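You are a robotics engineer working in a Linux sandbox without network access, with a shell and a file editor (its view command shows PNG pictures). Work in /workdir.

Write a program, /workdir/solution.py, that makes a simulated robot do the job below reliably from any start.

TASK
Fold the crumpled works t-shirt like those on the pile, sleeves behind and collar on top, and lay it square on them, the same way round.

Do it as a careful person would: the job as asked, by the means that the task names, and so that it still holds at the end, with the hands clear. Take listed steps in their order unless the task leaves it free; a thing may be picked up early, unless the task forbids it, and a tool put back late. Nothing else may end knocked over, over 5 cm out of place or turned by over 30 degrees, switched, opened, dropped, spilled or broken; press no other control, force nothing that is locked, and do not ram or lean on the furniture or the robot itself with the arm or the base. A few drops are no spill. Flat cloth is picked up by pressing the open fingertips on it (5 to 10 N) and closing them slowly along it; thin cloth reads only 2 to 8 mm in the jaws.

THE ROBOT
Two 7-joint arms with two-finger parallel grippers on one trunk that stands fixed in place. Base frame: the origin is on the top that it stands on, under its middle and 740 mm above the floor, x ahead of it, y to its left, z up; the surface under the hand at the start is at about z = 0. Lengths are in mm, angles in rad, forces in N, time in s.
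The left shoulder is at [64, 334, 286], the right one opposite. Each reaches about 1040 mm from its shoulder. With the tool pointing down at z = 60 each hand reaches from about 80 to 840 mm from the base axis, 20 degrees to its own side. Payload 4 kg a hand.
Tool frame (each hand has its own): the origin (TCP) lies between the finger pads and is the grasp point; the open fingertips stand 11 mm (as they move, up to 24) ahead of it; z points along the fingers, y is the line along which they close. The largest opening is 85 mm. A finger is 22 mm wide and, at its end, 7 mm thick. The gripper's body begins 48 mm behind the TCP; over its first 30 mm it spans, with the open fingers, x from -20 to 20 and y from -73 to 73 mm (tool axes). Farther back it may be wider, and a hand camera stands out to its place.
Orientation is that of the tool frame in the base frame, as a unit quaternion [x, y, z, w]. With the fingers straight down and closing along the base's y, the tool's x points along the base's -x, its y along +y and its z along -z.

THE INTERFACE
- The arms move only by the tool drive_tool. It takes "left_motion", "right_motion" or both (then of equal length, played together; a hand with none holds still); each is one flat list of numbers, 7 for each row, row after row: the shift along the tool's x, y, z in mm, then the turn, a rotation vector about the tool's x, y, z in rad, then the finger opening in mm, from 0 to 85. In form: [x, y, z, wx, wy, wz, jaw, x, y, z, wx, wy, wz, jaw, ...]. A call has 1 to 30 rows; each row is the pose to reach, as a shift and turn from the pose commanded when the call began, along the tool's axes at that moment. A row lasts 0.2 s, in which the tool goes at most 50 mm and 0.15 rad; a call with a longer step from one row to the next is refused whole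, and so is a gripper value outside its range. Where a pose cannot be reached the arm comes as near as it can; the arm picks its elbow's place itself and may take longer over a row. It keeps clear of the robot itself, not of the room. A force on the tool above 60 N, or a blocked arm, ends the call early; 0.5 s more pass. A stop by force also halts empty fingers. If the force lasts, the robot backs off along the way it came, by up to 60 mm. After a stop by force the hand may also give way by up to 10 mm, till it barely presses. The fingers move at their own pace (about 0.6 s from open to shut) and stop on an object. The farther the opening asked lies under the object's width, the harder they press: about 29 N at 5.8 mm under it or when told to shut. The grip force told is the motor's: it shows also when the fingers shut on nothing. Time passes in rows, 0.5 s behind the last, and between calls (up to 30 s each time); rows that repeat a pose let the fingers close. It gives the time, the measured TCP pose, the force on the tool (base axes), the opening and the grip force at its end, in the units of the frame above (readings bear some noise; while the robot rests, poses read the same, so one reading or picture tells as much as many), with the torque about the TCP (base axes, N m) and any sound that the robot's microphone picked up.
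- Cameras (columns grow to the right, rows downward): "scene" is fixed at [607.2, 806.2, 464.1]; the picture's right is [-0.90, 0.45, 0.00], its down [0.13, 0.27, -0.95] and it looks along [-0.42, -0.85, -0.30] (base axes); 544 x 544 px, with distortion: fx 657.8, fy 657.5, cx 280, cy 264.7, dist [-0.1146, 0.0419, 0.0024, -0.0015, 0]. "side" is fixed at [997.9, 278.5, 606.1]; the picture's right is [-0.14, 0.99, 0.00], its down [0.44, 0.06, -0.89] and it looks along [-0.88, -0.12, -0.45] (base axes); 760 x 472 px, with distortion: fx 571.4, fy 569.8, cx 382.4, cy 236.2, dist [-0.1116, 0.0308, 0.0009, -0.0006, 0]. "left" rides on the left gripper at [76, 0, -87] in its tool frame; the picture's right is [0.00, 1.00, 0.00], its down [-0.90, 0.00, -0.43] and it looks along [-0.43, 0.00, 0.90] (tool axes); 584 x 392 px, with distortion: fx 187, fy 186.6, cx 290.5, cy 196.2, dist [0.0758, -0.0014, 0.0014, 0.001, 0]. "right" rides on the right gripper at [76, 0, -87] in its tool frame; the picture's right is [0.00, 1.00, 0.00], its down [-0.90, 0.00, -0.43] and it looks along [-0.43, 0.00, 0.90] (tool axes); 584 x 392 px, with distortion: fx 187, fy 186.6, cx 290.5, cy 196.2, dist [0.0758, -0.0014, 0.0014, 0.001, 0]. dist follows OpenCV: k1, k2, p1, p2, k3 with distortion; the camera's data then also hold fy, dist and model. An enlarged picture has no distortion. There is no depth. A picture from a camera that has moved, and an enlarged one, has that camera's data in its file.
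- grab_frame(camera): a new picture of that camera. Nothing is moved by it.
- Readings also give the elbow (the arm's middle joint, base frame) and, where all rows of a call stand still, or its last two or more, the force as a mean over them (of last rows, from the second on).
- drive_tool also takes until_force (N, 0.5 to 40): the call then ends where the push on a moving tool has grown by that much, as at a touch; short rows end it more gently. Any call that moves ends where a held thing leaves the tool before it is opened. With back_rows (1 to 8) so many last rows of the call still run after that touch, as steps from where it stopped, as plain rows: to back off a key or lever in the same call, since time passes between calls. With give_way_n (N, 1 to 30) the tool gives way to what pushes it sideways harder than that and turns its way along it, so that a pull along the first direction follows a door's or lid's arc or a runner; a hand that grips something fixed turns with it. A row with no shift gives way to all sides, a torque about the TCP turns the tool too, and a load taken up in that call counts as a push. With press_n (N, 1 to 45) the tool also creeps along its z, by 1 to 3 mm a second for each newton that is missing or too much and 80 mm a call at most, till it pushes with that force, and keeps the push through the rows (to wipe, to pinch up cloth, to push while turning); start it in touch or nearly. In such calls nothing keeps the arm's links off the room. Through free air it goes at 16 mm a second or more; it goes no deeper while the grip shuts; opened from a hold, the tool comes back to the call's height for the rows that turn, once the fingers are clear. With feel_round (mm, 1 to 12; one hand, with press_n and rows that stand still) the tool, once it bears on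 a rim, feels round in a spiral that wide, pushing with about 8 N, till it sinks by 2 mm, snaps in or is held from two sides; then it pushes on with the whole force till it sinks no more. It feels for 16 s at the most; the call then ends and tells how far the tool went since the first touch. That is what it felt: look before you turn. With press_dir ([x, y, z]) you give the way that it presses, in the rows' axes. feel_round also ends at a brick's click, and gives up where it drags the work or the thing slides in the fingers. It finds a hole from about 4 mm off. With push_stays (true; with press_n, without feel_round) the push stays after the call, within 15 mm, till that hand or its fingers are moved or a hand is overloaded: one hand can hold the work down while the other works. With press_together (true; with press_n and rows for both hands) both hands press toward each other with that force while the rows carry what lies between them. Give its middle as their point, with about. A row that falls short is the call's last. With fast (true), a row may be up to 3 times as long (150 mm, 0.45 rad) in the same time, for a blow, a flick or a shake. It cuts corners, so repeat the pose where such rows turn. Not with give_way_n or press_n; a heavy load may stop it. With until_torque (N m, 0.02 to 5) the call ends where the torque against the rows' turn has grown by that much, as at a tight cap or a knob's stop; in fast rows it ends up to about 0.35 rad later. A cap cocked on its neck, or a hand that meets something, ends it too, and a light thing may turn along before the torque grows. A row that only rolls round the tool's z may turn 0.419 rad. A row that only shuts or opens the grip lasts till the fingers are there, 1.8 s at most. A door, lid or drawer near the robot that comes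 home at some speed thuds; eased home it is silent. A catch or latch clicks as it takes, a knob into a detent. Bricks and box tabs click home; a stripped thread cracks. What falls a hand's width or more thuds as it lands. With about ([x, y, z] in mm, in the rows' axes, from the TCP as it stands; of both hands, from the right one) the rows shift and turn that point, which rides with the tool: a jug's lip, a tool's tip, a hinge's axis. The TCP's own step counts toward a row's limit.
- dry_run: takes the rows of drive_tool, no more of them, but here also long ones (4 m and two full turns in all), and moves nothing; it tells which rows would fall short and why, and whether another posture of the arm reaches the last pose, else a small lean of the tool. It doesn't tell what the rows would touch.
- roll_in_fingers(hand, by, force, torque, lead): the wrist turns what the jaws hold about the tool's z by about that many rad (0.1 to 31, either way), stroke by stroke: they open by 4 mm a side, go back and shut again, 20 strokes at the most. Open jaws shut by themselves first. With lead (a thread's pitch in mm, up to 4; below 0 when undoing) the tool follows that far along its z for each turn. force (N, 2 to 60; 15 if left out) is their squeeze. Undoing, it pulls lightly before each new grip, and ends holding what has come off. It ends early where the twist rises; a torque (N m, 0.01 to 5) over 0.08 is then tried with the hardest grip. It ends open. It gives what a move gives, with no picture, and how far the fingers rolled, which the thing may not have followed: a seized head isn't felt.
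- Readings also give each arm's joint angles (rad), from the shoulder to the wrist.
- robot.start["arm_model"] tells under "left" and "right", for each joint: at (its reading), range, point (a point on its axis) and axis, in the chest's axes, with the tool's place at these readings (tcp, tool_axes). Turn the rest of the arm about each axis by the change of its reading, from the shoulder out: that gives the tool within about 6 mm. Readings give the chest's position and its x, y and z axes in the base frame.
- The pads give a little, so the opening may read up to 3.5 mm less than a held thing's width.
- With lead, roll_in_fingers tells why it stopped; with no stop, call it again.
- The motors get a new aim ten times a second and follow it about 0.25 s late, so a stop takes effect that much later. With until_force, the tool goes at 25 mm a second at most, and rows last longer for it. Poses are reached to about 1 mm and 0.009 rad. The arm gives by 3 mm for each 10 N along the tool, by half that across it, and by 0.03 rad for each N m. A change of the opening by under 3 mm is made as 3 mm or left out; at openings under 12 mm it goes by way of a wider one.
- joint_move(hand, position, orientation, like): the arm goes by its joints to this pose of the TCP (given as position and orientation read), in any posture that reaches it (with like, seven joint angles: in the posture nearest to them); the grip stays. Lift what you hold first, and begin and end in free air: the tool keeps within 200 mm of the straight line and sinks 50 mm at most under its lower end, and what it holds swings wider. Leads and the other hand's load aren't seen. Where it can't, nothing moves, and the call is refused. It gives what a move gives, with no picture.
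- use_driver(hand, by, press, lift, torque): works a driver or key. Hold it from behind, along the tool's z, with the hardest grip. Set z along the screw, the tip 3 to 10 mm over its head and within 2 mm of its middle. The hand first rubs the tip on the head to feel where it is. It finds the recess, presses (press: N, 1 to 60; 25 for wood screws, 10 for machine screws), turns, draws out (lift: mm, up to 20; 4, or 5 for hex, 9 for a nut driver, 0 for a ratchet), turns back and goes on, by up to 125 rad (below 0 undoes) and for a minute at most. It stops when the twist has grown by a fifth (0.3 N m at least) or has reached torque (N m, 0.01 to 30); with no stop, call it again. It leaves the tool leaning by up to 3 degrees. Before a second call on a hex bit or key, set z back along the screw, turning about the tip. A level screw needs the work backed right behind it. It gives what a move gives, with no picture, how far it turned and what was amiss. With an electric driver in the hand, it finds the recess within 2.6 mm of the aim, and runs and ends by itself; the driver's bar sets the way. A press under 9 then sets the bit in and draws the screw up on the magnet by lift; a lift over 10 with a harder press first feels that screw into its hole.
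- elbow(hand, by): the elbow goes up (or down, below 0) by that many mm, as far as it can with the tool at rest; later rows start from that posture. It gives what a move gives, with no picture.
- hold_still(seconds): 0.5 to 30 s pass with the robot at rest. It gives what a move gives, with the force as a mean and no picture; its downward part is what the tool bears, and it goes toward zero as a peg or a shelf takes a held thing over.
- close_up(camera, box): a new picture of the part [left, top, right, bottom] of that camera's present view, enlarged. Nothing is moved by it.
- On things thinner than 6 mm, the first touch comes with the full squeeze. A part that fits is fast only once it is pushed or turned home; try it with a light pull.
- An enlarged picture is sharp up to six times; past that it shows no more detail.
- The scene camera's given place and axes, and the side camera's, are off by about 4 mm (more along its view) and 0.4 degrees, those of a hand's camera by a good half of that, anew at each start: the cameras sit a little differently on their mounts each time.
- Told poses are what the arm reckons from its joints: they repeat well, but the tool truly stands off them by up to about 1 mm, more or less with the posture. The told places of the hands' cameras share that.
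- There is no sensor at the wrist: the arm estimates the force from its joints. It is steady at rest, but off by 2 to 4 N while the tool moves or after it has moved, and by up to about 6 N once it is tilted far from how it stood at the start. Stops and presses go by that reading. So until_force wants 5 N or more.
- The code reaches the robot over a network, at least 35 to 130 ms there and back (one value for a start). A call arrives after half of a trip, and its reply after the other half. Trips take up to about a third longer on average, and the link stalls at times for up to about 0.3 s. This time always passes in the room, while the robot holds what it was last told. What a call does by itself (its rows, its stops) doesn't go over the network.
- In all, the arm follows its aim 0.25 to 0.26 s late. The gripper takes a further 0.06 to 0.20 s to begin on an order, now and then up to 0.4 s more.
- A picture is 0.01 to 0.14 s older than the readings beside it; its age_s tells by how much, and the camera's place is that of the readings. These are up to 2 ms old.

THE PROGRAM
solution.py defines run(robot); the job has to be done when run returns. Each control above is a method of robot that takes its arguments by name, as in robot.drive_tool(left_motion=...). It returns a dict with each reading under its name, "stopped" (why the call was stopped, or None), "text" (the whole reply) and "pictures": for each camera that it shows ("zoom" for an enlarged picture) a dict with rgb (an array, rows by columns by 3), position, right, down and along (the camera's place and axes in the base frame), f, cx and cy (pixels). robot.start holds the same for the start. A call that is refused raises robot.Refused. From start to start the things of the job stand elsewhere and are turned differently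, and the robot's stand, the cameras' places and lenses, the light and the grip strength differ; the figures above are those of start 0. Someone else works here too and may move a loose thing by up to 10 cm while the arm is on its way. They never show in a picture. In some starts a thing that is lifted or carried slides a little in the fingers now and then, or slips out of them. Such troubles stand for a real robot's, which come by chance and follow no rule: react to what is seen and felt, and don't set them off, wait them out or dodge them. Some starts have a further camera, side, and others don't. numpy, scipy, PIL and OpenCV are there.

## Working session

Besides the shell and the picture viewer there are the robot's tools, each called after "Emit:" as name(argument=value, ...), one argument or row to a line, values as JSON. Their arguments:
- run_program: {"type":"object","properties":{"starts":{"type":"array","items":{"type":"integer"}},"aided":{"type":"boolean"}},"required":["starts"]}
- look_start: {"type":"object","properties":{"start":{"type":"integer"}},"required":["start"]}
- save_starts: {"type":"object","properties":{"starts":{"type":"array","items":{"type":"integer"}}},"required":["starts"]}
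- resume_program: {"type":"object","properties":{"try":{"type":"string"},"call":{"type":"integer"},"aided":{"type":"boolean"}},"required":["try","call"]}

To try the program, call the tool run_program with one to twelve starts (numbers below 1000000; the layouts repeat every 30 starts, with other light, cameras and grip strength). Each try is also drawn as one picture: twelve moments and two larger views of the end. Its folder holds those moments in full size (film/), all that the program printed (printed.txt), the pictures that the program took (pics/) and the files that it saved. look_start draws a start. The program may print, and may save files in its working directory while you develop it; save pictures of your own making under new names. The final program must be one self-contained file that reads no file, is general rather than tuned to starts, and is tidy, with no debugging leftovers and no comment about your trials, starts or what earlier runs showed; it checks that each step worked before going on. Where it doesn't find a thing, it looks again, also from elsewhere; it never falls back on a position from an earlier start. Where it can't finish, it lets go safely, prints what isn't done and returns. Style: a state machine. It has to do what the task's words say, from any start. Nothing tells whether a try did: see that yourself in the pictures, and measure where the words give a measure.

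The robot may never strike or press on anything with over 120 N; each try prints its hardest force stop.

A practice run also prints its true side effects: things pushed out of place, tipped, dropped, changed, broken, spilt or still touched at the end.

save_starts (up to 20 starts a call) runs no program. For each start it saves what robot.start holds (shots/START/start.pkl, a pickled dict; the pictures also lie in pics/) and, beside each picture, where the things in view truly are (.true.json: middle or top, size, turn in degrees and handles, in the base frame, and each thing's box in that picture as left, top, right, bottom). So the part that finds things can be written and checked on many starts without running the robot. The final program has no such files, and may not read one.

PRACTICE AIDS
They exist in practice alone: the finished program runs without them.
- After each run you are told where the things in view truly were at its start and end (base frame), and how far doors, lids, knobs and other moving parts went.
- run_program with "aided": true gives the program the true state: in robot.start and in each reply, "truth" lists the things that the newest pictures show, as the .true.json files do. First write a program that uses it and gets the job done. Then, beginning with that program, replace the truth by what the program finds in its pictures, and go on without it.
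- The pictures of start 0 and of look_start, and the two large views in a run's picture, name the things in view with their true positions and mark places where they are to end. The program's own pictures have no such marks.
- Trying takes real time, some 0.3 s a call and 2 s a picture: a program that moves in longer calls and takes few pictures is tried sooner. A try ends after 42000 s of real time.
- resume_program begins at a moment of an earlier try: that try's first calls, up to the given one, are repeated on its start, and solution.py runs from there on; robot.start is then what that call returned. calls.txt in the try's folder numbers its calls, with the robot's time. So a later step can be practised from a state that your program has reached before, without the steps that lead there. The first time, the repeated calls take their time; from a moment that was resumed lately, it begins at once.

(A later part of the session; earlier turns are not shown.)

```bash
cd /workdir && sed -n 1,345p prog/c_job.py
```

```text
class Shirt:
    """The measures of the t-shirt, in mm."""

    HALF_BODY = 225.0
    DIAGONAL = 740.0          # between the pinches at a sleeve's tip and at the opposite corner of the hem
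    SPAN = 690.0              # between the pinches at the tips of both sleeves
    HEM_DROP = 495.0          # how far the hem hangs under the held sleeves
    PIT_TO_FOLD = 90.0        # from an armpit to the cross fold
    TOP_TO_FOLD = 187.0       # from the line between the sleeves' tips to the cross fold
    COLLAR_DROP = 371.0       # how far the collar hangs under the held cross fold
    SIDE_HOLDS = vec(22, 240)  # from the cross fold to the pinches on the side fold
    SLEEVE_DROP = 490.0       # how far the far sleeve hangs under the held side fold


AHEAD, ACROSS = heading(0.0), heading(PI / 2)


class Job:
    """The state machine: each state does one step, checks it and gives the next state."""

    TIME_LIMIT = 520.0
    REFOLD_UNTIL = 340.0
    MISHAP_LIMIT = 8
    HANG_HEIGHT = 850.0
    SHOW_HEIGHT = 570.0

    def __init__(self, robot):
        self.body = Body(robot)
        self.arms = self.body.arms
        self.cameras = {camera: picture for camera, picture in robot.start["pictures"].items() if camera not in HANDS}
        self.fixtures = [(LEVEL, 95)] + [(at_height(arm.shoulder, 0), 50) for arm in self.arms.values()]
        self.bench = self.logo = self.home = self.pile = None
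        self.station = self.hem_at = self.fold_at = self.side_hands = None
        self.first_hand, self.first_way, self.twist = None, -0.5, 2.1
        self.hung = self.span = self.drop = self.lobe_place = self.hem_hand = None
        self.pile_pushed = self.pile_placed = self.rough_hold = False
        self.poor_holds = self.missed_tips = 0
        self.undone = ["the shirt is not folded and on the pile"]

    def run(self):
        state, mishaps = self.survey, 0
        while state:
            try:
                state = state()
            except (Mishap, self.body.robot.Refused) as mishap:
                print("Set back:", mishap)
                mishaps += 1
                closing = state in (self.give_up, self.return_pile, self.finish)
                state = (None if state == self.finish else self.finish) if closing else self.recover
            late = self.body.reading["time"] > self.TIME_LIMIT or mishaps > self.MISHAP_LIMIT
            if late and state in (self.recover, self.pick_up, self.place_pile, self.take_lowest):
                state = self.give_up
        print("Not done: " + "; ".join(self.undone) if self.undone else "The shirt lies folded on the pile.")

    # Room and reach

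    def clear(self, points):
        """The distance from points on the bench to its edges and to the robot's feet."""
        return np.minimum.reduce([self.bench.inside(points), *(length((points - centre)[..., :2]) - radius for centre, radius in self.fixtures)])

    def room(self, points):
        """The distance from points on the bench to the nearest edge or thing."""
        return np.minimum(self.clear(points), self.pile.outside(points))

    def lane(self, pile, shift):
        """How far a pile that slides by that shift passes from the robot's feet."""
        return min(pile.outside(np.linspace(centre, centre - shift, 8)).min() - radius for centre, radius in self.fixtures)

    def reach(self, hand, points):
        """How far points lie inside the ring in which that hand can pinch upright."""
        distance = length((points - self.arms[hand].shoulder)[..., :2])
        return np.minimum(distance - 245, 770 - distance)

    def ease(self, poses):
        """The least margin of these poses of the hands: of reach, and from the robot, the bench and its back panel."""
        margins, links = [], []
        for hand, wish in poses.items():
            axes, elbow, _, strain = self.arms[hand].stance(wish)
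            starts, ends = self.arms[hand].links(wish[:3], axes, elbow)
            links.append((starts[:, None], ends[:, None]))
            margins += [np.min(gap(*links[-1], *Body.MAST) - Arm.RADII[:, None] - Body.MAST_RADII),
                        np.min(self.bench.off_panel(np.linspace(starts, ends, 5)) - Arm.RADII), 100 - 3000 * strain,
                        np.min(ends[2:6, 2] - Arm.RADII[2:6]), 300 * (2.9 - abs(wrap(wish[3] - self.arms[hand].outward(wish))))]
        if len(links) == 2:
            margins.append(np.min(gap(*links[0], links[1][0][:, 0], links[1][1][:, 0]) - Arm.RADII[:, None] - Arm.RADII))
        return min(margins)

    def ease_of(self, ways):
        return min(self.ease(dict(zip(ways, poses))) for poses in zip(*ways.values()))

    def easiest(self, hand, poses, enough):
        """The first of these poses that has enough margin beside the other arm as it stands, or else the best."""
        return max(poses, key=lambda wish: min(self.ease({hand: wish, other(hand): self.body.pose(other(hand))}), enough))

    def headroom(self, hand, points):
        """The margin of that hand when it holds something up at these points."""
        distance, nearest = length((points - self.arms[hand].shoulder)[..., :2]), np.interp(points[..., 2], [300, 500, 800], [150, 290, 400])
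        return np.minimum.reduce([distance - nearest, 800 - distance, self.bench.off_panel(points) - 50, points[..., 0] - 150])

    def best_spot(self, margins, angles=(0.0,)):
        """The spot ahead of the robot, and the direction there, whose least margin is greatest."""
        points = Site(LEVEL, 0.0).at(*np.mgrid[200:601:10, -400:401:10].reshape(2, -1))
        merits = np.array([np.min(margins(points, heading(angle)), axis=0) for angle in angles])
        i, j = np.unravel_index(np.argmax(merits), merits.shape)
        return points[j], heading(angles[i])

    def waiting(self, hand):
        """A pose out on the hand's own side."""
        poses = [pose(at_height(self.arms[hand].shoulder + distance * heading(SIDE[hand] * angle), 330), 0.0)
                 for distance, angle in ((390, 0.35), (390, 0.1), (350, -0.15), (310, -0.5))]
        return max(poses, key=lambda wish: min(self.ease({hand: wish}), 50))

    def raised(self, hand, height):
        """The hand's present pose, lifted to that height if it is lower."""
        return self.body.offset(hand, max(0, height - self.body.tip(hand)[2]) * UP)

    def hands_along(self, way):
        """The hands in their order along that direction."""
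        return sorted(HANDS, key=lambda hand: self.arms[hand].shoulder @ way)

    def upright(self, hand, tip, closing, tilt=LEVEL):
        """A pose whose fingers close along the given direction."""
        return pose(tip, self.arms[hand].easier_yaw(tip, bearing(closing) + PI / 2), tilt)

    def facing(self, hand, tip, way, tilt=LEVEL):
        """A pose with the camera that way, as nearly as the wrist allows."""
        out = self.arms[hand].outward(tip)
        return pose(tip, out + np.clip(wrap(bearing(way) - out), -1.7, 1.7), tilt)

    def dangling(self, hand, tip):
        """A pose that holds the shirt up, turned so that its bulk leads when it is trailed toward the hand's own side."""
        out = self.arms[hand].outward(tip)
        return pose(tip, out + np.clip(wrap(SIDE[hand] * PI / 2 + self.twist - out), -2.4, 2.4))

    def at_rim(self, hand, tip, outward):
        """A pose for a pinch at the cloth's rim: with the camera outward, unless something stands there."""
        poses = [self.facing(hand, tip, outward)]
        for tilt, angle in ((0, 0.7), (0.3, 0.7), (0.3, 1.4), (0.5, 1.4)):
            for way in map(heading, bearing(outward) + vec(angle, -angle)):
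                poses.append(self.facing(hand, tip, way, -tilt * way))
        return self.easiest(hand, poses, 25)

    def overhead(self, hand, centre, wide_way, height=440.0):
        """A pose from which the hand's camera sees the bench round a point."""
        wish = self.upright(hand, at_height(centre, height), wide_way)
        for _ in range(3):
            axes = self.arms[hand].stance(wish)[0]
            eye, sight = wish[:3] + axes @ (76, 0, -111), axes @ (-0.09, 0, 1)
            wish[:2] += 0.6 * (centre - eye + sight * eye[2] / sight[2])[:2]
        return wish

    def nearest_hand(self, point):
        return max((hand for hand in HANDS if hand not in self.body.holding), key=lambda hand: self.reach(hand, point))

    def fixed_views(self):
        return [self.body.view(camera) for camera in self.cameras]

    def show_place(self):
        """The fixed camera that best sees a shirt held out by both hands, and the site at which to hold it."""
        def margins(points, way):
            across, sight = np.cross(UP, way), view.place - points
            marks = [points + v * across + z * UP for v, z in ((-230, 70), (230, 70), (0, 300))]
            posts = []
            for post, radius in [(arm.shoulder, 70) for arm in self.arms.values()] + [(Body.MAST[0, 2], 35)]:
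                share = ((view.place - post) @ way) / (sight @ way + 1e-3)
                aside = np.abs((view.place - post) @ across - share * (sight @ across))
                posts.append(np.where((share > 0) & (share < 1), 48 + (aside - 240 * share - radius) / 4, 100))
            return [*(3 * self.headroom(hand, points + SIDE[hand] * 370 * across + self.SHOW_HEIGHT * UP) + 50 for hand in HANDS),
                    *map(view.inside, marks), *(self.pile.off_sight(view.place, mark) for mark in marks), *posts,
                    300 * (np.abs(unit(sight - 300 * UP) @ way) - 0.5), 50 + self.room(points) / 5,
                    75 - np.abs(points @ ACROSS) / 8 - 50 * abs(way @ ACROSS)]

        places = []
        for camera, picture in self.cameras.items():
            view = View(picture, self.body, camera)
            spot, way = self.best_spot(margins, np.arange(-0.8, 0.9, 0.1))
            places.append((min(margins(spot, way)) - 12 * (camera != "scene"), camera, Site(spot, bearing(way))))
        return max(places, key=lambda place: place[0])[1:]

    # The ways of the three drapes

    def spread_ways(self, site, span=Shirt.SPAN, drop=Shirt.HEM_DROP):
        """Lays the shirt down with its hem at the site, and ends with the sleeves as far apart as there is room."""
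        high = drop + self.pile.top
        for last in np.arange(span / 2, 190, -25):
            stops = [(span / 2, -10, high + 40, 0), (span / 2, -10, high, 0), (span / 2, 330, high - 330, 0.5), (last, 450, 75, 0.8)]
            ways = {hand: [self.upright(hand, site.at(side * u, v, z), site.v, tilt * site.v) for u, v, z, tilt in stops]
                    for side, hand in zip((-1, 1), self.hands_along(site.u))}
            if self.ease({hand: way[-1] for hand, way in ways.items()}) > 25:
                break
        return ways

    def half_fold_ways(self, site, span=2 * Shirt.HALF_BODY - 30):
        """Lays the shirt down collar first, so that its lower part comes to lie underneath and the fold at the site."""
        ways = {}
        for side, hand in zip((-1, 1), self.hands_along(site.u)):
            u = side * span / 2
            stops = [(411, Shirt.COLLAR_DROP + 50, 0.5), (406, Shirt.COLLAR_DROP + 12, 0.5), (331, Shirt.COLLAR_DROP - 65, 0.4),
                     (0, 12 + self.pile.surface(site.at(u, 0)), 0)]
            ways[hand] = [self.upright(hand, site.at(u, v, z), site.v, tilt * site.v) for v, z, tilt in stops]
        return ways

    def side_hold(self, site, u, v, z=0.0, tilt=0.0):
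        """A pose on the side fold, with the camera along it and away from the robot."""
        return pose(site.at(u, v, z), bearing(np.copysign(1, site.v @ AHEAD) * site.v), tilt * site.u)

    def side_fold_ways(self, pile, hands):
        """Lays the far sleeve and side on the pile, and the shirt's front back over them."""
        half = pile.width / 2
        stops = [(half - 226, 10, Shirt.SLEEVE_DROP + 55, 0), (half - 226, 10, Shirt.SLEEVE_DROP + 5, 0), (half + 33, 10, 280, 0.6),
                 (12, 4, 118, 0.6), (18 - half, 0, 26, 0.6)]
        return {hand: [self.side_hold(pile.site, u, v + along - pile.long / 2, pile.top + z, tilt) for u, v, z, tilt in stops]
                for along, hand in zip(Shirt.SIDE_HOLDS + (2, 5), hands)}

    def plan(self):
        """Chooses the nearest place for the pile at which both hands can do all three drapes; tells whether there is one."""
        def merit(ways, site):
            return min(self.ease_of(ways), self.clear(site.at(np.linspace(-1, 1, 5) * Shirt.HALF_BODY, 0)).min(), 25)

        best, home = -15.0, self.home
        for u, v in sorted(((u, v) for u in range(-450, 151, 25) for v in (0, 130, 170, 210, 250)), key=lambda at: abs(at[0]) + at[1]):
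            pile, cost = home.shifted(u, v), (abs(u) + v) / 100 + 8 * bool(u or v)
            sides, hands = max((min(self.ease_of(self.side_fold_ways(pile.shifted(slack, 0), hands)) for slack in (-20, 20)), hands)
                               for hands in (HANDS, HANDS[::-1]))
            margin = min(sides, self.lane(home, v * home.site.v), self.lane(pile, -u * home.site.u), 25,
                         self.bench.inside(pile.site.at(0, pile.long / 2)) - 30)
            if margin - cost > best:
                spread, hem_at = max((merit(self.spread_ways(site), site) - i, (0, along))
                                     for i, along in enumerate((-171, -215, -260)) for site in [pile.site.shifted(0, along)])
                halve, fold_at = max((merit(self.half_fold_ways(site), site) - i - j, (aside, along))
                                     for i, aside in enumerate(range(-140, -341, -40)) for j, along in enumerate((-190, -215, -240))
                                     for site in [pile.site.shifted(aside, along)])
                if min(margin, spread, halve) - cost > best:
                    best = min(margin, spread, halve) - cost
                    self.station, self.hem_at, self.fold_at, self.side_hands = pile, hem_at, fold_at, hands
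            if best > 25 - cost:
                break
        return best > -15

    # Steps that several states use

    def look_at_pile(self, either_way=False, hand=None):
        """Measures where the pile stands; gives the view."""
        site = self.pile.site
        hand = hand or self.nearest_hand(site.origin)
        for height, wide_way in ((420, site.v), (470, site.u)):
            self.body.move({hand: [self.overhead(hand, site.origin, wide_way, height)]}, jaw=85)
            view = self.body.view(hand)
            pile = self.pile.refit(view, either_way)
            if pile:
                self.pile = pile
                return view
        raise Mishap("the pile does not show where it was")

    def stroke(self, hand, start, way, shift, tilt, roll):
        """The poses of a push in which the open fingertips skim the bench, so that they meet the lowest shirt of the pile."""
        wish, poses = self.upright(hand, start + 15 * tilt * way, np.cross(UP, way), tilt * way) + pose(LEVEL, roll), []
        for offset in (-24 * way, shift / 2, shift, shift - 35 * way):
            x, y, z = self.arms[hand].stance(wish + pose(offset, 0))[0][2]
            poses.append(wish + pose(offset + (4 + 11 * abs(x) + 49 * abs(y) + 13 * z) * UP, 0))
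        return [poses[0] + pose(200 * UP, 0), poses[0] + pose(90 * UP, 0), *poses, poses[-1] + pose(230 * UP, 0)]

    def push_pile(self, goal, tolerance):
        """Slides the pile there with two fingertips at its side, and looks whether it has come."""
        body = self.body
        free = [hand for hand in HANDS if hand not in body.holding]
        idle = {hand: self.waiting(hand) if hand in free else body.pose(hand) for hand in HANDS}
        for _ in range(5):
            pile, rest = self.pile, goal.origin - self.pile.site.origin
            if length(rest) < tolerance:
                return True
            legs = [(np.sign(rest @ axis) * axis, abs(rest @ axis), size / 2) for axis, size in ((goal.u, pile.width), (goal.v, pile.long))]
            way, distance, half = max(legs, key=lambda leg: (self.lane(pile, leg[1] * leg[0]) > 0, leg[1]))
            aside = rest - distance * way
            start, shift = pile.site.origin - (half + 13) * way, distance * way + unit(aside) * min(length(aside), 0.1 * distance)
            strokes = [(hand, self.stroke(hand, start, way, shift, tilt, roll))
                       for hand in sorted(free, key=lambda hand: length(start + shift / 2 - self.arms[hand].shoulder))
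                       for tilt, roll in ((0.4 * (way @ unit(pile.site.origin) > 0.3), 0), (0, 0), (-0.12, 0), (-0.12, PI))]
            hand, poses = max(strokes, key=lambda stroke: min(20, *(self.ease({**idle, stroke[0]: wish}) for wish in stroke[1])))
            body.move({**{resting: [idle[resting]] for resting in free}, hand: poses[:3]}, jaw=85)
            body.move({hand: poses[3:5]}, step=22)
            body.move({hand: poses[5:]})
            pile.site = Site(pile.site.origin + shift, goal.angle)
            self.look_at_pile(hand=hand)
        return False

    def loose_cloth(self, chart):
        """The largest piece of cloth on the bench beside the pile."""
        mask = chart.largest(chart.cloth & (self.pile.outside(chart.points) > 22) & (self.bench.inside(chart.points) > -20), 2500)
        if mask is None:
            raise Mishap("no cloth shows where the shirt should lie")
        return mask

    def pinch_tip(self, hand, guess, way):
        """Looks for the end of the lying cloth in that direction and pinches it."""
        for _ in range(3):
            over = self.at_rim(hand, guess + 20 * way, way)
            self.body.move({hand: [over + pose(270 * (UP - over[4:]), 0)]}, jaw=85)
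            chart = Map([self.body.view(hand)], Site(guess, bearing(way)), (-260, 240), (-190, 190))
            tip, inward = chart.outmost(self.loose_cloth(chart), way)
            spot = tip + 20 * inward
            if length(tip - guess) < 150 or self.room(tip) < 25:
                if self.room(spot) < 25 or self.reach(hand, spot) < -60:
                    raise Mishap("the tip of the cloth lies out of reach")
                if self.body.pinch({hand: self.at_rim(hand, spot, -inward)}, 45):
                    return
            guess = tip
        raise Mishap("the fingers got no hold of the tip")

    def lower_edge(self, view, site, long, top):
        """Places along a site's v axis, and how high over each the cloth ends that hangs from that height."""
        z, v = np.mgrid[10:top - 65:5, -long:long + 1:5]
        points = site.at(0 * v, v, z)
        colours, seen = view.read(points)
        blue = ndimage.binary_opening(is_blue(colours) & seen & (self.pile.off_sight(view.place, points) > 15))
        labels, count = ndimage.label(blue | ~seen & ndimage.binary_closing(blue, np.ones((1, 30))))
        if count == 0:
            raise Mishap("no shirt hangs from the hands")
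        cloth = labels == 1 + np.argmax(np.bincount(labels.ravel())[1:])
        rows = np.where(cloth.any(0), cloth.argmax(0), len(z) - 1)
        sure = seen[np.maximum(rows - 2, 0), np.arange(len(rows))]
        sure[[0, -1]] = True
        return v[0], np.interp(v[0], v[0, sure], z[rows[sure], 0])

    def between_hands(self):
        return length(self.body.tip("left") - self.body.tip("right"))

    def holds(self, site, u, z, places):
        """Poses of hands that hold the cloth out along a site's v axis."""
        return {hand: self.facing(hand, site.at(u, v, z), SIDE[hand] * site.v + site.u) for hand, v in places.items()}

    @staticmethod
    def ways_of(stops):
        return {hand: [stop[hand] for stop in stops] for hand in HANDS}

    def stretch(self, longest):
        """Draws the held cloth taut; gives the distance between the hands then."""
        left, right = map(self.body.tip, HANDS)
        pull = unit(left - right) * (longest - length(left - right)) / 2
        self.body.feel({hand: [self.body.offset(hand, SIDE[hand] * pull)] for hand in HANDS}, 6)
        return self.between_hands()

    def hang_up(self, holder):
```

```bash
cd /workdir && sed -n 346,700p prog/c_job.py
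```

```text
        """Lifts the shirt over the bench, out of the way of the pile and of the other arm."""
        body, idle = self.body, other(holder)
        spot, _ = self.best_spot(lambda points, _: [
            self.bench.inside(points), self.headroom(holder, points + self.HANG_HEIGHT * UP) + 50,
            (length(points - at_height(self.arms[holder].shoulder, 0)) - 420) / 3,
            *(pile.outside(points) / 3 for pile in (self.pile, self.station)), length(points - at_height(self.arms[idle].shoulder, 0)) / 8])
        top = self.dangling(holder, spot + self.HANG_HEIGHT * UP)
        steps = [self.raised(holder, 200), top - pose(300 * UP, 0), top] if length(top[:3] - body.tip(holder)) > 40 else [top]
        body.move({holder: steps, idle: [self.raised(idle, 200), self.waiting(idle)]}, jaw=85)

    def look_down(self, hand, centre, wide_way):
        """Lifts both open hands off the cloth and looks at it with one."""
        body, idle = self.body, other(hand)
        clear = {h: body.offset(h, 130 * UP - 30 * body.tool(h)[1][:, 2]) for h in HANDS}
        body.move({hand: [clear[hand], self.overhead(hand, centre, wide_way)], idle: [clear[idle], self.waiting(idle)]}, jaw=85)
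        body.raise_elbows()
        return body.view(hand)

    # States

    def survey(self):
        """Finds the pile, its height and the bench's edges."""
        body = self.body
        body.move({hand: [body.offset(hand, (500 - body.tip(hand)[2]) * UP)] for hand in HANDS})
        views = self.fixed_views()
        for angles in ((-0.3, 0.5), (1.3,), (2.1,)):
            for hand in HANDS:
                for angle in SIDE[hand] * vec(*angles):
                    body.swing(hand, pose(at_height(self.arms[hand].shoulder + 370 * heading(angle), 540), angle, 0.3 * heading(angle)))
                    views.append(body.view(hand))
            self.pile = Pile.search(views)
            if self.pile:
                break
        else:
            self.undone.append("no pile was found")
            return self.finish
        self.look_at_pile(either_way=True)
        site = self.pile.site
        hand = self.nearest_hand(site.origin)
        wish = self.upright(hand, site.at(0, 0, 100), site.u)
        body.move({hand: [wish + pose(200 * UP, 0), wish]}, jaw=0)
        if body.feel({hand: [wish - pose(90 * UP, 0)]}, 6):
            self.pile.top = body.tip(hand)[2]
        body.move({hand: [wish + pose(200 * UP, 0)]}, jaw=85)
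        view = self.look_at_pile()
        self.bench, self.logo, self.home = Bench(view, self.pile), Logo(view, self.pile), self.pile.shifted(0, 0)
        if not self.plan():
            self.undone.append("there is no place for the pile at which both hands reach it")
            return self.finish
        self.first_hand = self.hands_along(self.pile.site.u)[0]
        for hand in HANDS:
            body.swing(hand, self.waiting(hand) + pose(190 * UP, 0))
        return self.pick_up

    def pick_up(self):
        """Pinches the lying shirt at a tip of its rim."""
        body, hand, site = self.body, self.first_hand, self.pile.site
        spot, _ = self.best_spot(lambda points, _: [self.room(points), 360 - points @ AHEAD, *(self.reach(h, points) for h in HANDS)])
        body.move({hand: [self.overhead(hand, spot, site.u)], other(hand): [self.waiting(other(hand))]}, jaw=85)
        chart = Map([body.view(hand), body.view(other(hand)), *self.fixed_views()], Site(LEVEL, 0.0), (-100, 800), (-700, 700), 4.0, 15.0)
        mask = self.loose_cloth(chart)
        ways = map(heading, site.angle + self.first_way + vec(0, 0.5, -0.5, 1.0, -1.0, 1.7, -1.7, 2.5, -2.5))
        tips = [(tip, way) for way in ways for tip, inward in [chart.outmost(mask, way)]
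                if self.room(tip + 20 * inward) > 35 and self.reach(hand, tip) > -20]
        if not tips:
            self.first_hand = other(hand)
            raise Mishap("the shirt lies out of reach")
        self.missed_tips += 1
        self.pinch_tip(hand, *tips[(self.missed_tips - 1) % len(tips)])
        self.missed_tips = 0
        return self.take_lowest if self.pile_placed else self.place_pile

    def place_pile(self):
        """With the shirt hung up, checks that the pile is still at home and slides it to where it is worked on."""
        self.hang_up(*self.body.holding)
        self.look_at_pile()
        if not self.pile_pushed and length(self.pile.site.origin - self.home.site.origin) > 25:
            self.home = self.pile.shifted(0, 0)
            self.plan()
        self.pile_pushed = True
        if not self.push_pile(self.station.site, 24):
            raise Mishap("the pile does not come to its working place")
        self.pile_placed = True
        return self.take_lowest

    def hanging_length(self, holder):
        """Measures with the other hand's camera, held low and level, how far the shirt hangs from this one."""
        body, hand = self.body, other(holder)
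        top, arm = body.tip(holder), self.arms[hand]
        ways = map(heading, bearing(top - arm.shoulder - 300 * AHEAD) + vec(0, -0.3, 0.3, -0.6, 0.6, -0.9, 0.9))
        poses = [self.upright(hand, at_height(top - 380 * way, 130), way, 0.9 * way) for way in ways]
        body.move({hand: [self.easiest(hand, [p for p in poses if arm.stance(p)[0][:, 2] @ unit(p[4:]) > 0.6] or poses, 40)]})
        for height in (top[2], top[2] - 300):
            if height < top[2]:
                body.move({holder: [self.dangling(holder, at_height(top, height))]}, rest=3)
            view = body.view(hand)
            with suppress(Mishap):
                return height - self.lower_edge(view, Site(top, bearing(top - view.place)), 150, height)[1].min()
        raise Mishap("no shirt hangs from the hand")

    def take_lowest(self):
        """Hangs the shirt from one hand, trails its lowest tip on the bench and pinches that with the other."""
        body = self.body
        holder, = body.holding
        taker = other(holder)
        self.hang_up(holder)
        self.hung = min(self.hanging_length(holder), Shirt.DIAGONAL + 50)
        spot, way = self.best_spot(lambda points, way: [
            self.room(points), self.room(points + 130 * way), self.reach(taker, points) + 70,
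            self.headroom(holder, points + 390 * way + 500 * UP) + 60, self.headroom(holder, points - 160 * way + self.HANG_HEIGHT * UP) + 60,
            length(points - 160 * way - at_height(self.arms[taker].shoulder, 0)) - 140],
            SIDE[holder] * np.arange(0.9, 2.0, 0.1))
        body.move({taker: [self.waiting(taker)]})
        start, end = self.dangling(holder, spot - 160 * way + (self.hung + 85) * UP), spot + 390 * way + max(self.hung - 270, 130) * UP
        body.move({holder: [start]}, step=30, rest=2)
        body.raise_elbows([holder], slack=True)
        body.move({holder: [pose(end, start[3] + self.arms[holder].outward(end) - self.arms[holder].outward(start))]})
        body.raise_elbows()
        self.pinch_tip(taker, spot, -way)
        return self.drop_one_hold if self.rough_hold else self.examine

    def examine(self):
        """Draws the shirt taut before a fixed camera; its lower edge tells what the hands hold."""
        body, width = self.body, self.between_hands()
        camera, site = self.show_place()
        tops = self.holds(site, 0, self.SHOW_HEIGHT, {hand: SIDE[hand] * width / 2 for hand in HANDS})
        body.move({hand: [self.raised(hand, 250), top] for hand, top in tops.items()})
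        body.raise_elbows(slack=True)
        self.span = self.stretch(Shirt.DIAGONAL + 70) - 15
        v, edge = self.lower_edge(body.view(camera), site, 380, self.SHOW_HEIGHT)
        drops = self.SHOW_HEIGHT - edge
        low = drops > drops.max() - 45
        ends = dict(zip(HANDS, v[low][[-1, 0]]))
        rises = {hand: drops.max() - np.interp(end + 50 * SIDE[hand], v, drops) for hand, end in ends.items()}
        gentle, steep = sorted(HANDS, key=rises.get)
        if self.span > Shirt.SPAN - 90 and rises[gentle] > 130 and np.ptp(v[low]) > 370 and drops.max() > Shirt.HEM_DROP - 50:
            self.drop = np.median(drops[low])
            return self.spread
        if self.span > Shirt.SPAN - 50 and rises[gentle] < 120 and rises[steep] > 145:
            self.drop, self.lobe_place, self.hem_hand = drops.max(), ends[steep] - 35 * SIDE[steep], steep
            return self.take_sleeve
        return self.drop_one_hold

    def drop_one_hold(self):
        """Lets the shirt swing down, to start over: from the older hold, turned another way, if that seems to be on a tip."""
        body = self.body
        self.poor_holds += 1
        older, newer = body.holding
        hand = older
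        if self.hung > Shirt.DIAGONAL - 80 and self.poor_holds % 3 and not self.rough_hold:
            hand, self.twist = newer, self.twist + 2 * PI / 3
        self.rough_hold = False
        spot, _ = self.best_spot(lambda points, _: [self.room(points) - 40, *(self.headroom(h, points + self.SHOW_HEIGHT * UP) for h in HANDS)])
        body.move(self.ways_of([self.holds(Site(spot, 0.0), 0, self.SHOW_HEIGHT, {hand: SIDE[hand] * 240, other(hand): -SIDE[hand] * 30})]))
        body.let_go([hand])
        return self.take_lowest

    def take_sleeve(self):
        """With the diagonal held, trails the free sleeve on the bench; the hand that has the hem changes to it."""
        body, hem_hand, sleeve_hand = self.body, self.hem_hand, other(self.hem_hand)
        places = {hand: SIDE[hand] * self.span / 2 - self.lobe_place for hand in HANDS}
        stops = [(55, self.drop + 30), (-90, self.drop - 55), (-160, self.drop - 130)]
        spot, way = self.best_spot(lambda points, way: [
            self.room(points + 30 * way), self.room(points - 120 * way), self.reach(hem_hand, points) + 40,
            self.bench.inside(points - 160 * way + places[sleeve_hand] * np.cross(UP, way)) + 230,
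            *(self.headroom(hand, points + u * way + v * np.cross(UP, way) + z * UP) + 100 for hand, v in places.items() for u, z in stops)],
            np.arange(-0.2, 0.21, 0.1))
        site = Site(spot, bearing(way))
        ways = self.ways_of([self.holds(site, u, z, places) for u, z in stops])
        body.move({hand: way[:1] for hand, way in ways.items()}, step=32)
        ways[hem_hand] += self.holds(site, -175, 70, {hem_hand: places[hem_hand] - 50 * SIDE[hem_hand]}).values()
        ways[sleeve_hand] += self.holds(site, -160, self.drop - 150, {sleeve_hand: places[sleeve_hand] - 100 * SIDE[sleeve_hand]}).values()
        body.move({hand: way[1:] for hand, way in ways.items()}, step=32)
        body.let_go([hem_hand])
        body.move({hem_hand: [body.offset(hem_hand, 120 * UP)]})
        self.pinch_tip(hem_hand, spot + 25 * way, unit(way + 0.45 * SIDE[hem_hand] * site.v))
        return self.examine

    def spread(self):
        """Lays the shirt over the pile by its sleeves."""
        body, ways = self.body, self.spread_ways(self.pile.site.shifted(*self.hem_at), self.span, self.drop)
        body.move({hand: way[:1] for hand, way in ways.items()}, rest=2)
        body.raise_elbows()
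        body.move({hand: way[1:] for hand, way in ways.items()}, step=40)
        body.let_go(HANDS)
        return self.fold_across

    def find_seams(self, views, site):
        """The places on the side seams, under the armpits, where the cross fold ends."""
        chart = Map(views, site, (-380, 380), (0, 560))
        shirt, v, seams = chart.largest(chart.cloth, 100000), chart.v[:, 0], []
        if shirt is None:
            raise Mishap("the shirt does not lie open")
        for side in (-1, 1):
            outward = side * chart.u
            edge = np.where(~shirt & (outward > 100), outward, 380).min(1)
            waist = np.median(edge[np.abs(v - 260) < 30])
            by_top = np.median(np.where(shirt, chart.v, 0).max(0)[np.abs(outward[0] - 170) < 40]) - Shirt.TOP_TO_FOLD
            by_pit = min(v[(v > 270) & (edge > waist + 45)], default=0) - Shirt.PIT_TO_FOLD
            fold = by_pit if abs(by_pit - by_top) < 55 else by_top
            if fold < 150 or not self.pile.width / 2 + 22 < waist < 310:
                raise Mishap("the shirt does not lie open")
            seams.append(site.at(side * (np.median(edge[np.abs(v - fold) < 20]) - 14), fold))
        return seams

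    def fold_across(self):
        """Lifts the shirt by its side seams and lays it down with its lower part underneath."""
        body, site, fold = self.body, self.pile.site.shifted(*self.hem_at), self.pile.site.shifted(*self.fold_at)
        hands = self.hands_along(site.u)
        for _ in range(3):
            body.move({hand: [body.offset(hand, 70 * UP - 110 * site.v), self.upright(hand, site.at(u, 200, 290), site.v)]
                       for hand, u in zip(hands, (-230, 150))}, jaw=85)
            body.raise_elbows()
            seams = self.find_seams([body.view(hand) for hand in hands], site)
            if body.pinch({hand: self.upright(hand, seam, site.v) for hand, seam in zip(hands, seams)}, 50):
                break
        else:
            raise Mishap("the fingers got no hold of the side seams")
        ways = self.half_fold_ways(fold, min(length(seams[0] - seams[1]), 400))
        body.move({hand: [body.offset(hand, 280 * UP), way[0]] for hand, way in ways.items()})
        ways = self.half_fold_ways(fold, self.stretch(2 * Shirt.HALF_BODY + 5))
        body.move({hand: way[1:] for hand, way in ways.items()})
        body.let_go(HANDS, 40)
        return self.fold_sides

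    def find_side_fold(self, view, site):
        """Checks the halved shirt; gives the place where its side fold meets the cross fold."""
        hands = self.hands_along(site.u)
        middle = self.logo.find(view, site.shifted(0, self.pile.long / 2 - 20), self.pile.surface)
        if middle is None:
            self.first_hand, self.first_way = hands[1], PI
            raise Mishap("the shirt does not lie front up")
        u, v = site.of(middle.origin)
        u -= self.pile.width / 2
        chart = Map([view], site, (u - 12, u + 12), (-90, 200), height=self.pile.surface)
        fold = chart.v[chart.largest(chart.cloth)].min() if chart.cloth.any() else v
        if abs(v - fold + 10 - self.pile.long / 2) > 26 and self.body.reading["time"] < self.REFOLD_UNTIL:
            self.first_hand, self.first_way = hands[0], PI
            raise Mishap("the cross fold lies at the wrong place")
        return u, fold

    def fold_sides(self):
        """Lifts the halved shirt by a side fold and lays it on the pile with both sides and sleeves behind."""
        body, site, hands = self.body, self.pile.site.shifted(*self.fold_at), self.side_hands
        for _ in range(3):
            u, fold = self.find_side_fold(self.look_down(hands[1], site.at(-50, 150), site.u), site)
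            spots = {hand: self.side_hold(site, u, fold + along) for hand, along in zip(hands, Shirt.SIDE_HOLDS)}
            body.move({hand: [spot + pose(250 * UP, 0)] for hand, spot in spots.items()})
            if body.pinch(spots, 50):
                break
        else:
            raise Mishap("the fingers got no hold of the side fold")
        ways = self.side_fold_ways(self.pile, hands)
        body.move({hand: [body.offset(hand, 300 * UP), way[0]] for hand, way in ways.items()}, rest=3)
        body.move({hand: way[1:] for hand, way in ways.items()}, step=30)
        body.let_go(HANDS, 28)
        body.move({hand: [body.offset(hand, -50 * body.tool(hand)[1][:, 2])] for hand in HANDS}, step=25)
        return self.inspect

    def flaws(self, view):
        """What a view from above shows to be wrong with the folded shirt."""
        site, height = self.pile.site, self.pile.top + 28
        middle = self.logo.find(view, site, height)
        if middle is None:
            return ["the shirt's front does not show on the pile"]
        chart = Map([view], site, (-240, 240), (-280, 280), height=height)
        u, v = middle.of(chart.points)
        plain = (np.abs(u) < 108) & (v > -150) & (v < 128) & ~((v > -85) & (v < 55))
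        cloth = chart.largest(ndimage.binary_opening(chart.cloth, iterations=2))
        checks = {"the shirt lies askew on the pile": np.abs(site.of(middle.origin)).max() > 28 or abs(middle.angle - site.angle) > 0.16,
                  "the shirt sticks out over the pile": cloth is not None and self.pile.outside(chart.points[cloth]).max() > 28,
                  "the folded shirt is creased": chart.creases(plain) > 0.12}
        return [flaw for flaw, found in checks.items() if found]

    def inspect(self):
        """Compares the folded shirt with the pile under it."""
        site = self.pile.site
        flaws = self.flaws(self.look_down(self.side_hands[1], site.origin, site.v))
        if flaws and self.body.reading["time"] < self.REFOLD_UNTIL:
            print("To be folded again:", "; ".join(flaws))
            return self.lift_off
        self.undone = flaws
        return self.return_pile

    def lift_off(self):
        """Takes a badly folded shirt off the pile, by its collar if it can."""
        site = self.pile.site
        hand, idle = self.hands_along(site.u)
        self.body.move({idle: [self.waiting(idle)]})
        for u, v in ((-70, 145), (-100, 100), (-110, 20)):
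            spot = self.facing(hand, site.at(u, v, self.pile.top + 10), -site.u)
            self.body.move({hand: [spot + pose(200 * UP, 0)]})
            if self.body.pinch({hand: spot}, 55):
                self.rough_hold = True
                return self.place_pile
        self.undone = ["the shirt lies on the pile, but is not folded neatly"]
        return self.return_pile

    def recover(self):
        """Goes on from one hand that still has the shirt, or else from the shirt as it lies."""
        body = self.body
        if self.home is None:
            return self.survey
        body.holding = [hand for hand in body.holding if body.has_cloth(hand)][-1:]
        free = [hand for hand in HANDS if hand not in body.holding]
        body.let_go(free)
        body.move({hand: [self.raised(hand, 250)] for hand in free})
        body.raise_elbows(free)
        if not body.holding:
            return self.pick_up
        return self.take_lowest if self.pile_placed else self.place_pile

    def give_up(self):
        """Puts the shirt down on the bench."""
        body = self.body
        if body.holding:
            spot, _ = self.best_spot(lambda points, _: [self.room(points)])
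            body.let_go(body.holding[1:] or [other(body.holding[0])])
            hand, = body.holding
            body.move({other(hand): [self.waiting(other(hand))], hand: [self.facing(hand, spot + 600 * UP, AHEAD)]})
            body.move({hand: [self.facing(hand, spot + 110 * UP, AHEAD)]})
            body.let_go([hand])
        return self.return_pile if self.home else self.finish

    def return_pile(self):
        """Slides the pile back to where it stood."""
        if not self.push_pile(self.home.site, 30):
            self.undone.append("the pile is not back in its place")
        return self.finish

    def finish(self):
        """Opens the hands and lifts them clear."""
        body = self.body
        body.holding = []
        body.move({hand: [self.raised(hand, 330)] for hand in HANDS}, jaw=85)
        return None


def run(robot):
    Job(robot).run()
```

```bash
cd /workdir && cat prog/d_debug.py; cat tj.py; cat mk.sh; cat ed.py
```

```text
# ---------------- development wrapper ----------------
def run(robot):
    import sys, time, traceback, functools
    mock = type(robot).__name__ == 'Mock'
    if not mock:
        sys.stdout = open('log.txt', 'w', buffering=1)
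    np.set_printoptions(precision=2, suppress=True, linewidth=200)
    t0 = time.time(); T = {}; count = [0]
    def absorb(d):
        for t in d.get('truth') or []:
            if t['name'] == 'works t-shirt': T['s'] = t
            elif t['name'].startswith('folded') and t['centre'][2] > 20: T['p'] = t
    class Proxy:
        Refused = robot.Refused; start = robot.start
        def __getattr__(self, name):
            def call(**kw):
                try: d = getattr(robot, name)(**kw)
                except robot.Refused as e:
                    print('   REFUSED', name, e); raise
                count[0] += 1; absorb(d)
                if name in ('grab_frame', 'close_up'):
                    s = T.get('s'); print(f"   #{count[0]} pic {kw['camera']}", *((s['own_corners'], s['neck'], s.get('lies_open'), s['top_z'], T.get('p', {}).get('centre'), T.get('p', {}).get('yaw')) if s and d.get('truth') else ()))
                    return d
                opts = {k: v for k, v in kw.items() if k in ('press_n', 'until_force', 'hand', 'by')}; n = len(kw.get('left_motion') or kw.get('right_motion') or []) // 7
                line = f"   #{count[0]} {name[:5]} {n} {opts or ''} t={d['time']} real={time.time()-t0:.0f}"
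                for h in HANDS:
                    if h + '_motion' in kw or kw.get('hand') == h:
                        p = vec(*d[h + '_position']) + 24 * Rotation.from_quat(d[h + '_orientation']).as_matrix()[:, 2]; q = d[h + '_joint angles']
                        line += f" | {h[0]} {p.round().astype(int).tolist()} w{d[h+'_width']} F{np.round(d[h+'_ft_force']).astype(int).tolist()} q{np.round(q,1).tolist()}"
                        if name == 'elbow': line += f" elbow {d[h + '_elbow']} ideal {job.arms[h].stance(job.body.pose(h))[1].round()}"
                print(line)
                if d['stopped']: print('      STOP', d['stopped'])
                for l in d['text'].split('\n'):
                    if l and not l.startswith(('time', 'left', 'right', 'chest', 'truth', 'stopped', 'stops so far')): print('      text:', l[:250])
                if DEV['spy'] and not mock and name == 'drive_tool' and job.body.holding and n > 9 and 'until_force' not in kw:
                    self.grab_frame(camera='side' if 'side' in robot.start['pictures'] else 'scene')
                return d
            return call
    def show(x):
        if isinstance(x, Pile): return f'Pile({x.site.origin[:2]},{np.degrees(x.site.angle):.1f},{x.width:.0f}x{x.long:.0f},{x.top:.0f})'
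        if isinstance(x, Site): return f'Site({x.origin[:2]},{np.degrees(x.angle):.1f})'
        if isinstance(x, (list, tuple)): return '(' + ', '.join(map(show, x)) + ')'
        if isinstance(x, dict): return '{' + ', '.join(f'{k}: {show(v)}' for k, v in x.items()) + '}'
        if isinstance(x, np.ndarray): return str(x) if x.size < 10 else str(x[::3]) if x.ndim == 1 and x.dtype == int and x.min() > 0 else f'<{x.sum():.0f}>'
        if isinstance(x, float): return f'{x:.1f}' if abs(x) > 2 else f'{x:.3f}'
        return getattr(x, '__name__', None) or (str(x) if isinstance(x, (str, int, bool, type(None), np.bool_)) else type(x).__name__)
    def spy(cls, name, state=False):
        f = getattr(cls, name)
        @functools.wraps(f)
        def g(*a, **k):
            if state:
                print(f"== {name} t={job.body.reading['time']} span={show(job.span)} drop={job.drop} at={show(job.lobe_place)} holding={job.body.holding} pile={show(job.pile)}")
                early = name in ('pick_up', 'take_lowest', 'take_sleeve', 'drop_one_hold')
                if name in DEV['stop'] or (early and job.body.reading['time'] > DEV['cap'] if mock else (early or name == 'spread') and time.time() - t0 > DEV['real']): raise KeyboardInterrupt
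                if mock: robot.mark(name)
            if state and mock: print('  HELD', robot.report())
            r = f(*a, **k)
            if name == 'examine' and 's' in T:
                C = np.array(T['s']['own_corners']); tips = [job.body.tip(h) for h in HANDS]; D = np.array([length(C - p) for p in tips]); held = set(D.argmin(1)) if D.min(1).max() < 110 else set()
                drop = tips[0][2] - C[:, 2]; want = job.drop_one_hold
                if held == {2, 3} and drop[:2].min() > 400: want = job.spread
                free = 3 if 2 in held else 2
                if held in ({0, 2}, {1, 3}) and drop[free] > 340: want = job.take_sleeve
                print(f'  ORACLE near {D.round()} drop {drop.round()} vision {r.__name__} truth {want.__name__} span={job.span:.0f} drop={job.drop} at={job.lobe_place}'.replace('\n', ''))
                if DEV['oracle'] and want.__name__ != r.__name__ and want.__name__ != 'drop_one_hold':
                    r = want; job.drop = drop[:2].mean() if want.__name__ == 'spread' else drop[free]
                    job.lobe_place = (C[free] - (tips[0] + tips[1]) / 2) @ unit(tips[0] - tips[1])
            if name in ('find_seams', 'find_side_fold', 'flaws') and not mock: print('  TRUTH', T)
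            if not state: print(f'  {name}{show(a[1:])} -> {show(r)}')
            if name == 'flaws' and not mock and DEV['force'] and not r and not T.get('forced') and variant % 2 == 0 and time.time() - t0 < 9000 and length(job.station.site.origin - job.home.site.origin) < 1:
                T['forced'] = True; r = ['forced']
            return r
        setattr(cls, name, g)
    for name in STATES: spy(Job, name, True)
    for cls, names in ((Job, SPIED), (Body, 'pinch'), (Pile, 'refit'), (Map, 'outmost creases'), (Logo, 'find')):
        for name in names.split(): spy(cls, name)
    job = Job(Proxy()); absorb(robot.start)
    variant = int(robot.start['pictures']['left']['rgb'].astype(int).sum())
    try:
        prepare(job, variant, robot)
        job.run()
    except KeyboardInterrupt: print('CAPPED')
    except Exception: traceback.print_exc(file=sys.stdout)
    if job.bench: print('bench', job.bench.front, job.bench.back, 'home', show(job.home), 'station', show(job.station), job.hem_at, job.fold_at, job.side_hands)


STATES = 'survey pick_up place_pile lift_off take_lowest examine drop_one_hold take_sleeve spread fold_across fold_sides inspect recover give_up return_pile finish'.split()
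SPIED = 'best_spot hanging_length pinch_tip stretch find_seams find_side_fold flaws push_pile plan'
DEV = dict(cap=190, real=11500, spy=True, stop=(), oracle=False, force=True)


def prepare(job, variant, robot):
    if type(robot).__name__ == 'Mock': robot.prepare(job, globals())
import sys,runpy,numpy as np,sheet
np.set_printoptions(precision=2,suppress=True,linewidth=200)
G=runpy.run_path('prog/final.py'); globals().update({k:v for k,v in G.items() if not k.startswith('__')})
sys.path.insert(0,'sim'); from mock import PILE
class R:
    Refused=Exception
def mkjob(start,station=True):
    r=R(); r.start=sheet.load(start); j=Job(r); x,y,a=PILE[start%30]; j.home=Pile(Site(vec(x,y,0),np.radians(a+1)),278,360,39)
    j.bench=Bench.__new__(Bench); j.bench.site=Site(vec(x,y,0),np.radians(a)); j.bench.front,j.bench.back=-227,523
    j.pile=j.home.shifted(0,0)
    if station and j.plan(): j.pile=j.station
    return j
#!/bin/bash
# mk.sh CAP "start seed" "start seed" ... : run mocks two at a time
cap=$1; shift; cd /workdir; ./build.sh
printf '%s\n' "$@" | xargs -P2 -I{} bash -c 'set -- {}; SET="DEV[\"cap\"]='$cap';$SET" python3 -u sim/mock.py prog/dev.py $1 $2 aided > /tmp/m$1_$2$TAG.txt 2>&1'
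for a in "$@"; do set -- $a; echo "--- $a"; grep -v 'HELD {}\|^   #\|outmost\|best_spot\|  pinch(\|STOP force' /tmp/m$1_$2$TAG.txt | sed 's/ pile=Pile.*//' | cut -c1-150 | tail -${N:-45}; done
def sub(f,a,b,n=1):
    s=open(f).read(); assert s.count(a)>=1,(f,a); assert n!=1 or s.count(a)==1,(f,a,s.count(a)); open(f,'w').write(s.replace(a,b))
def block(f,start,end,new):
    s=open(f).read(); i=s.index(start); j=s.index(end,i+1); open(f,'w').write(s[:i]+new+s[j:])
A,B,C,D='prog/a_motion.py','prog/b_vision.py','prog/c_job.py','prog/d_debug.py'
```

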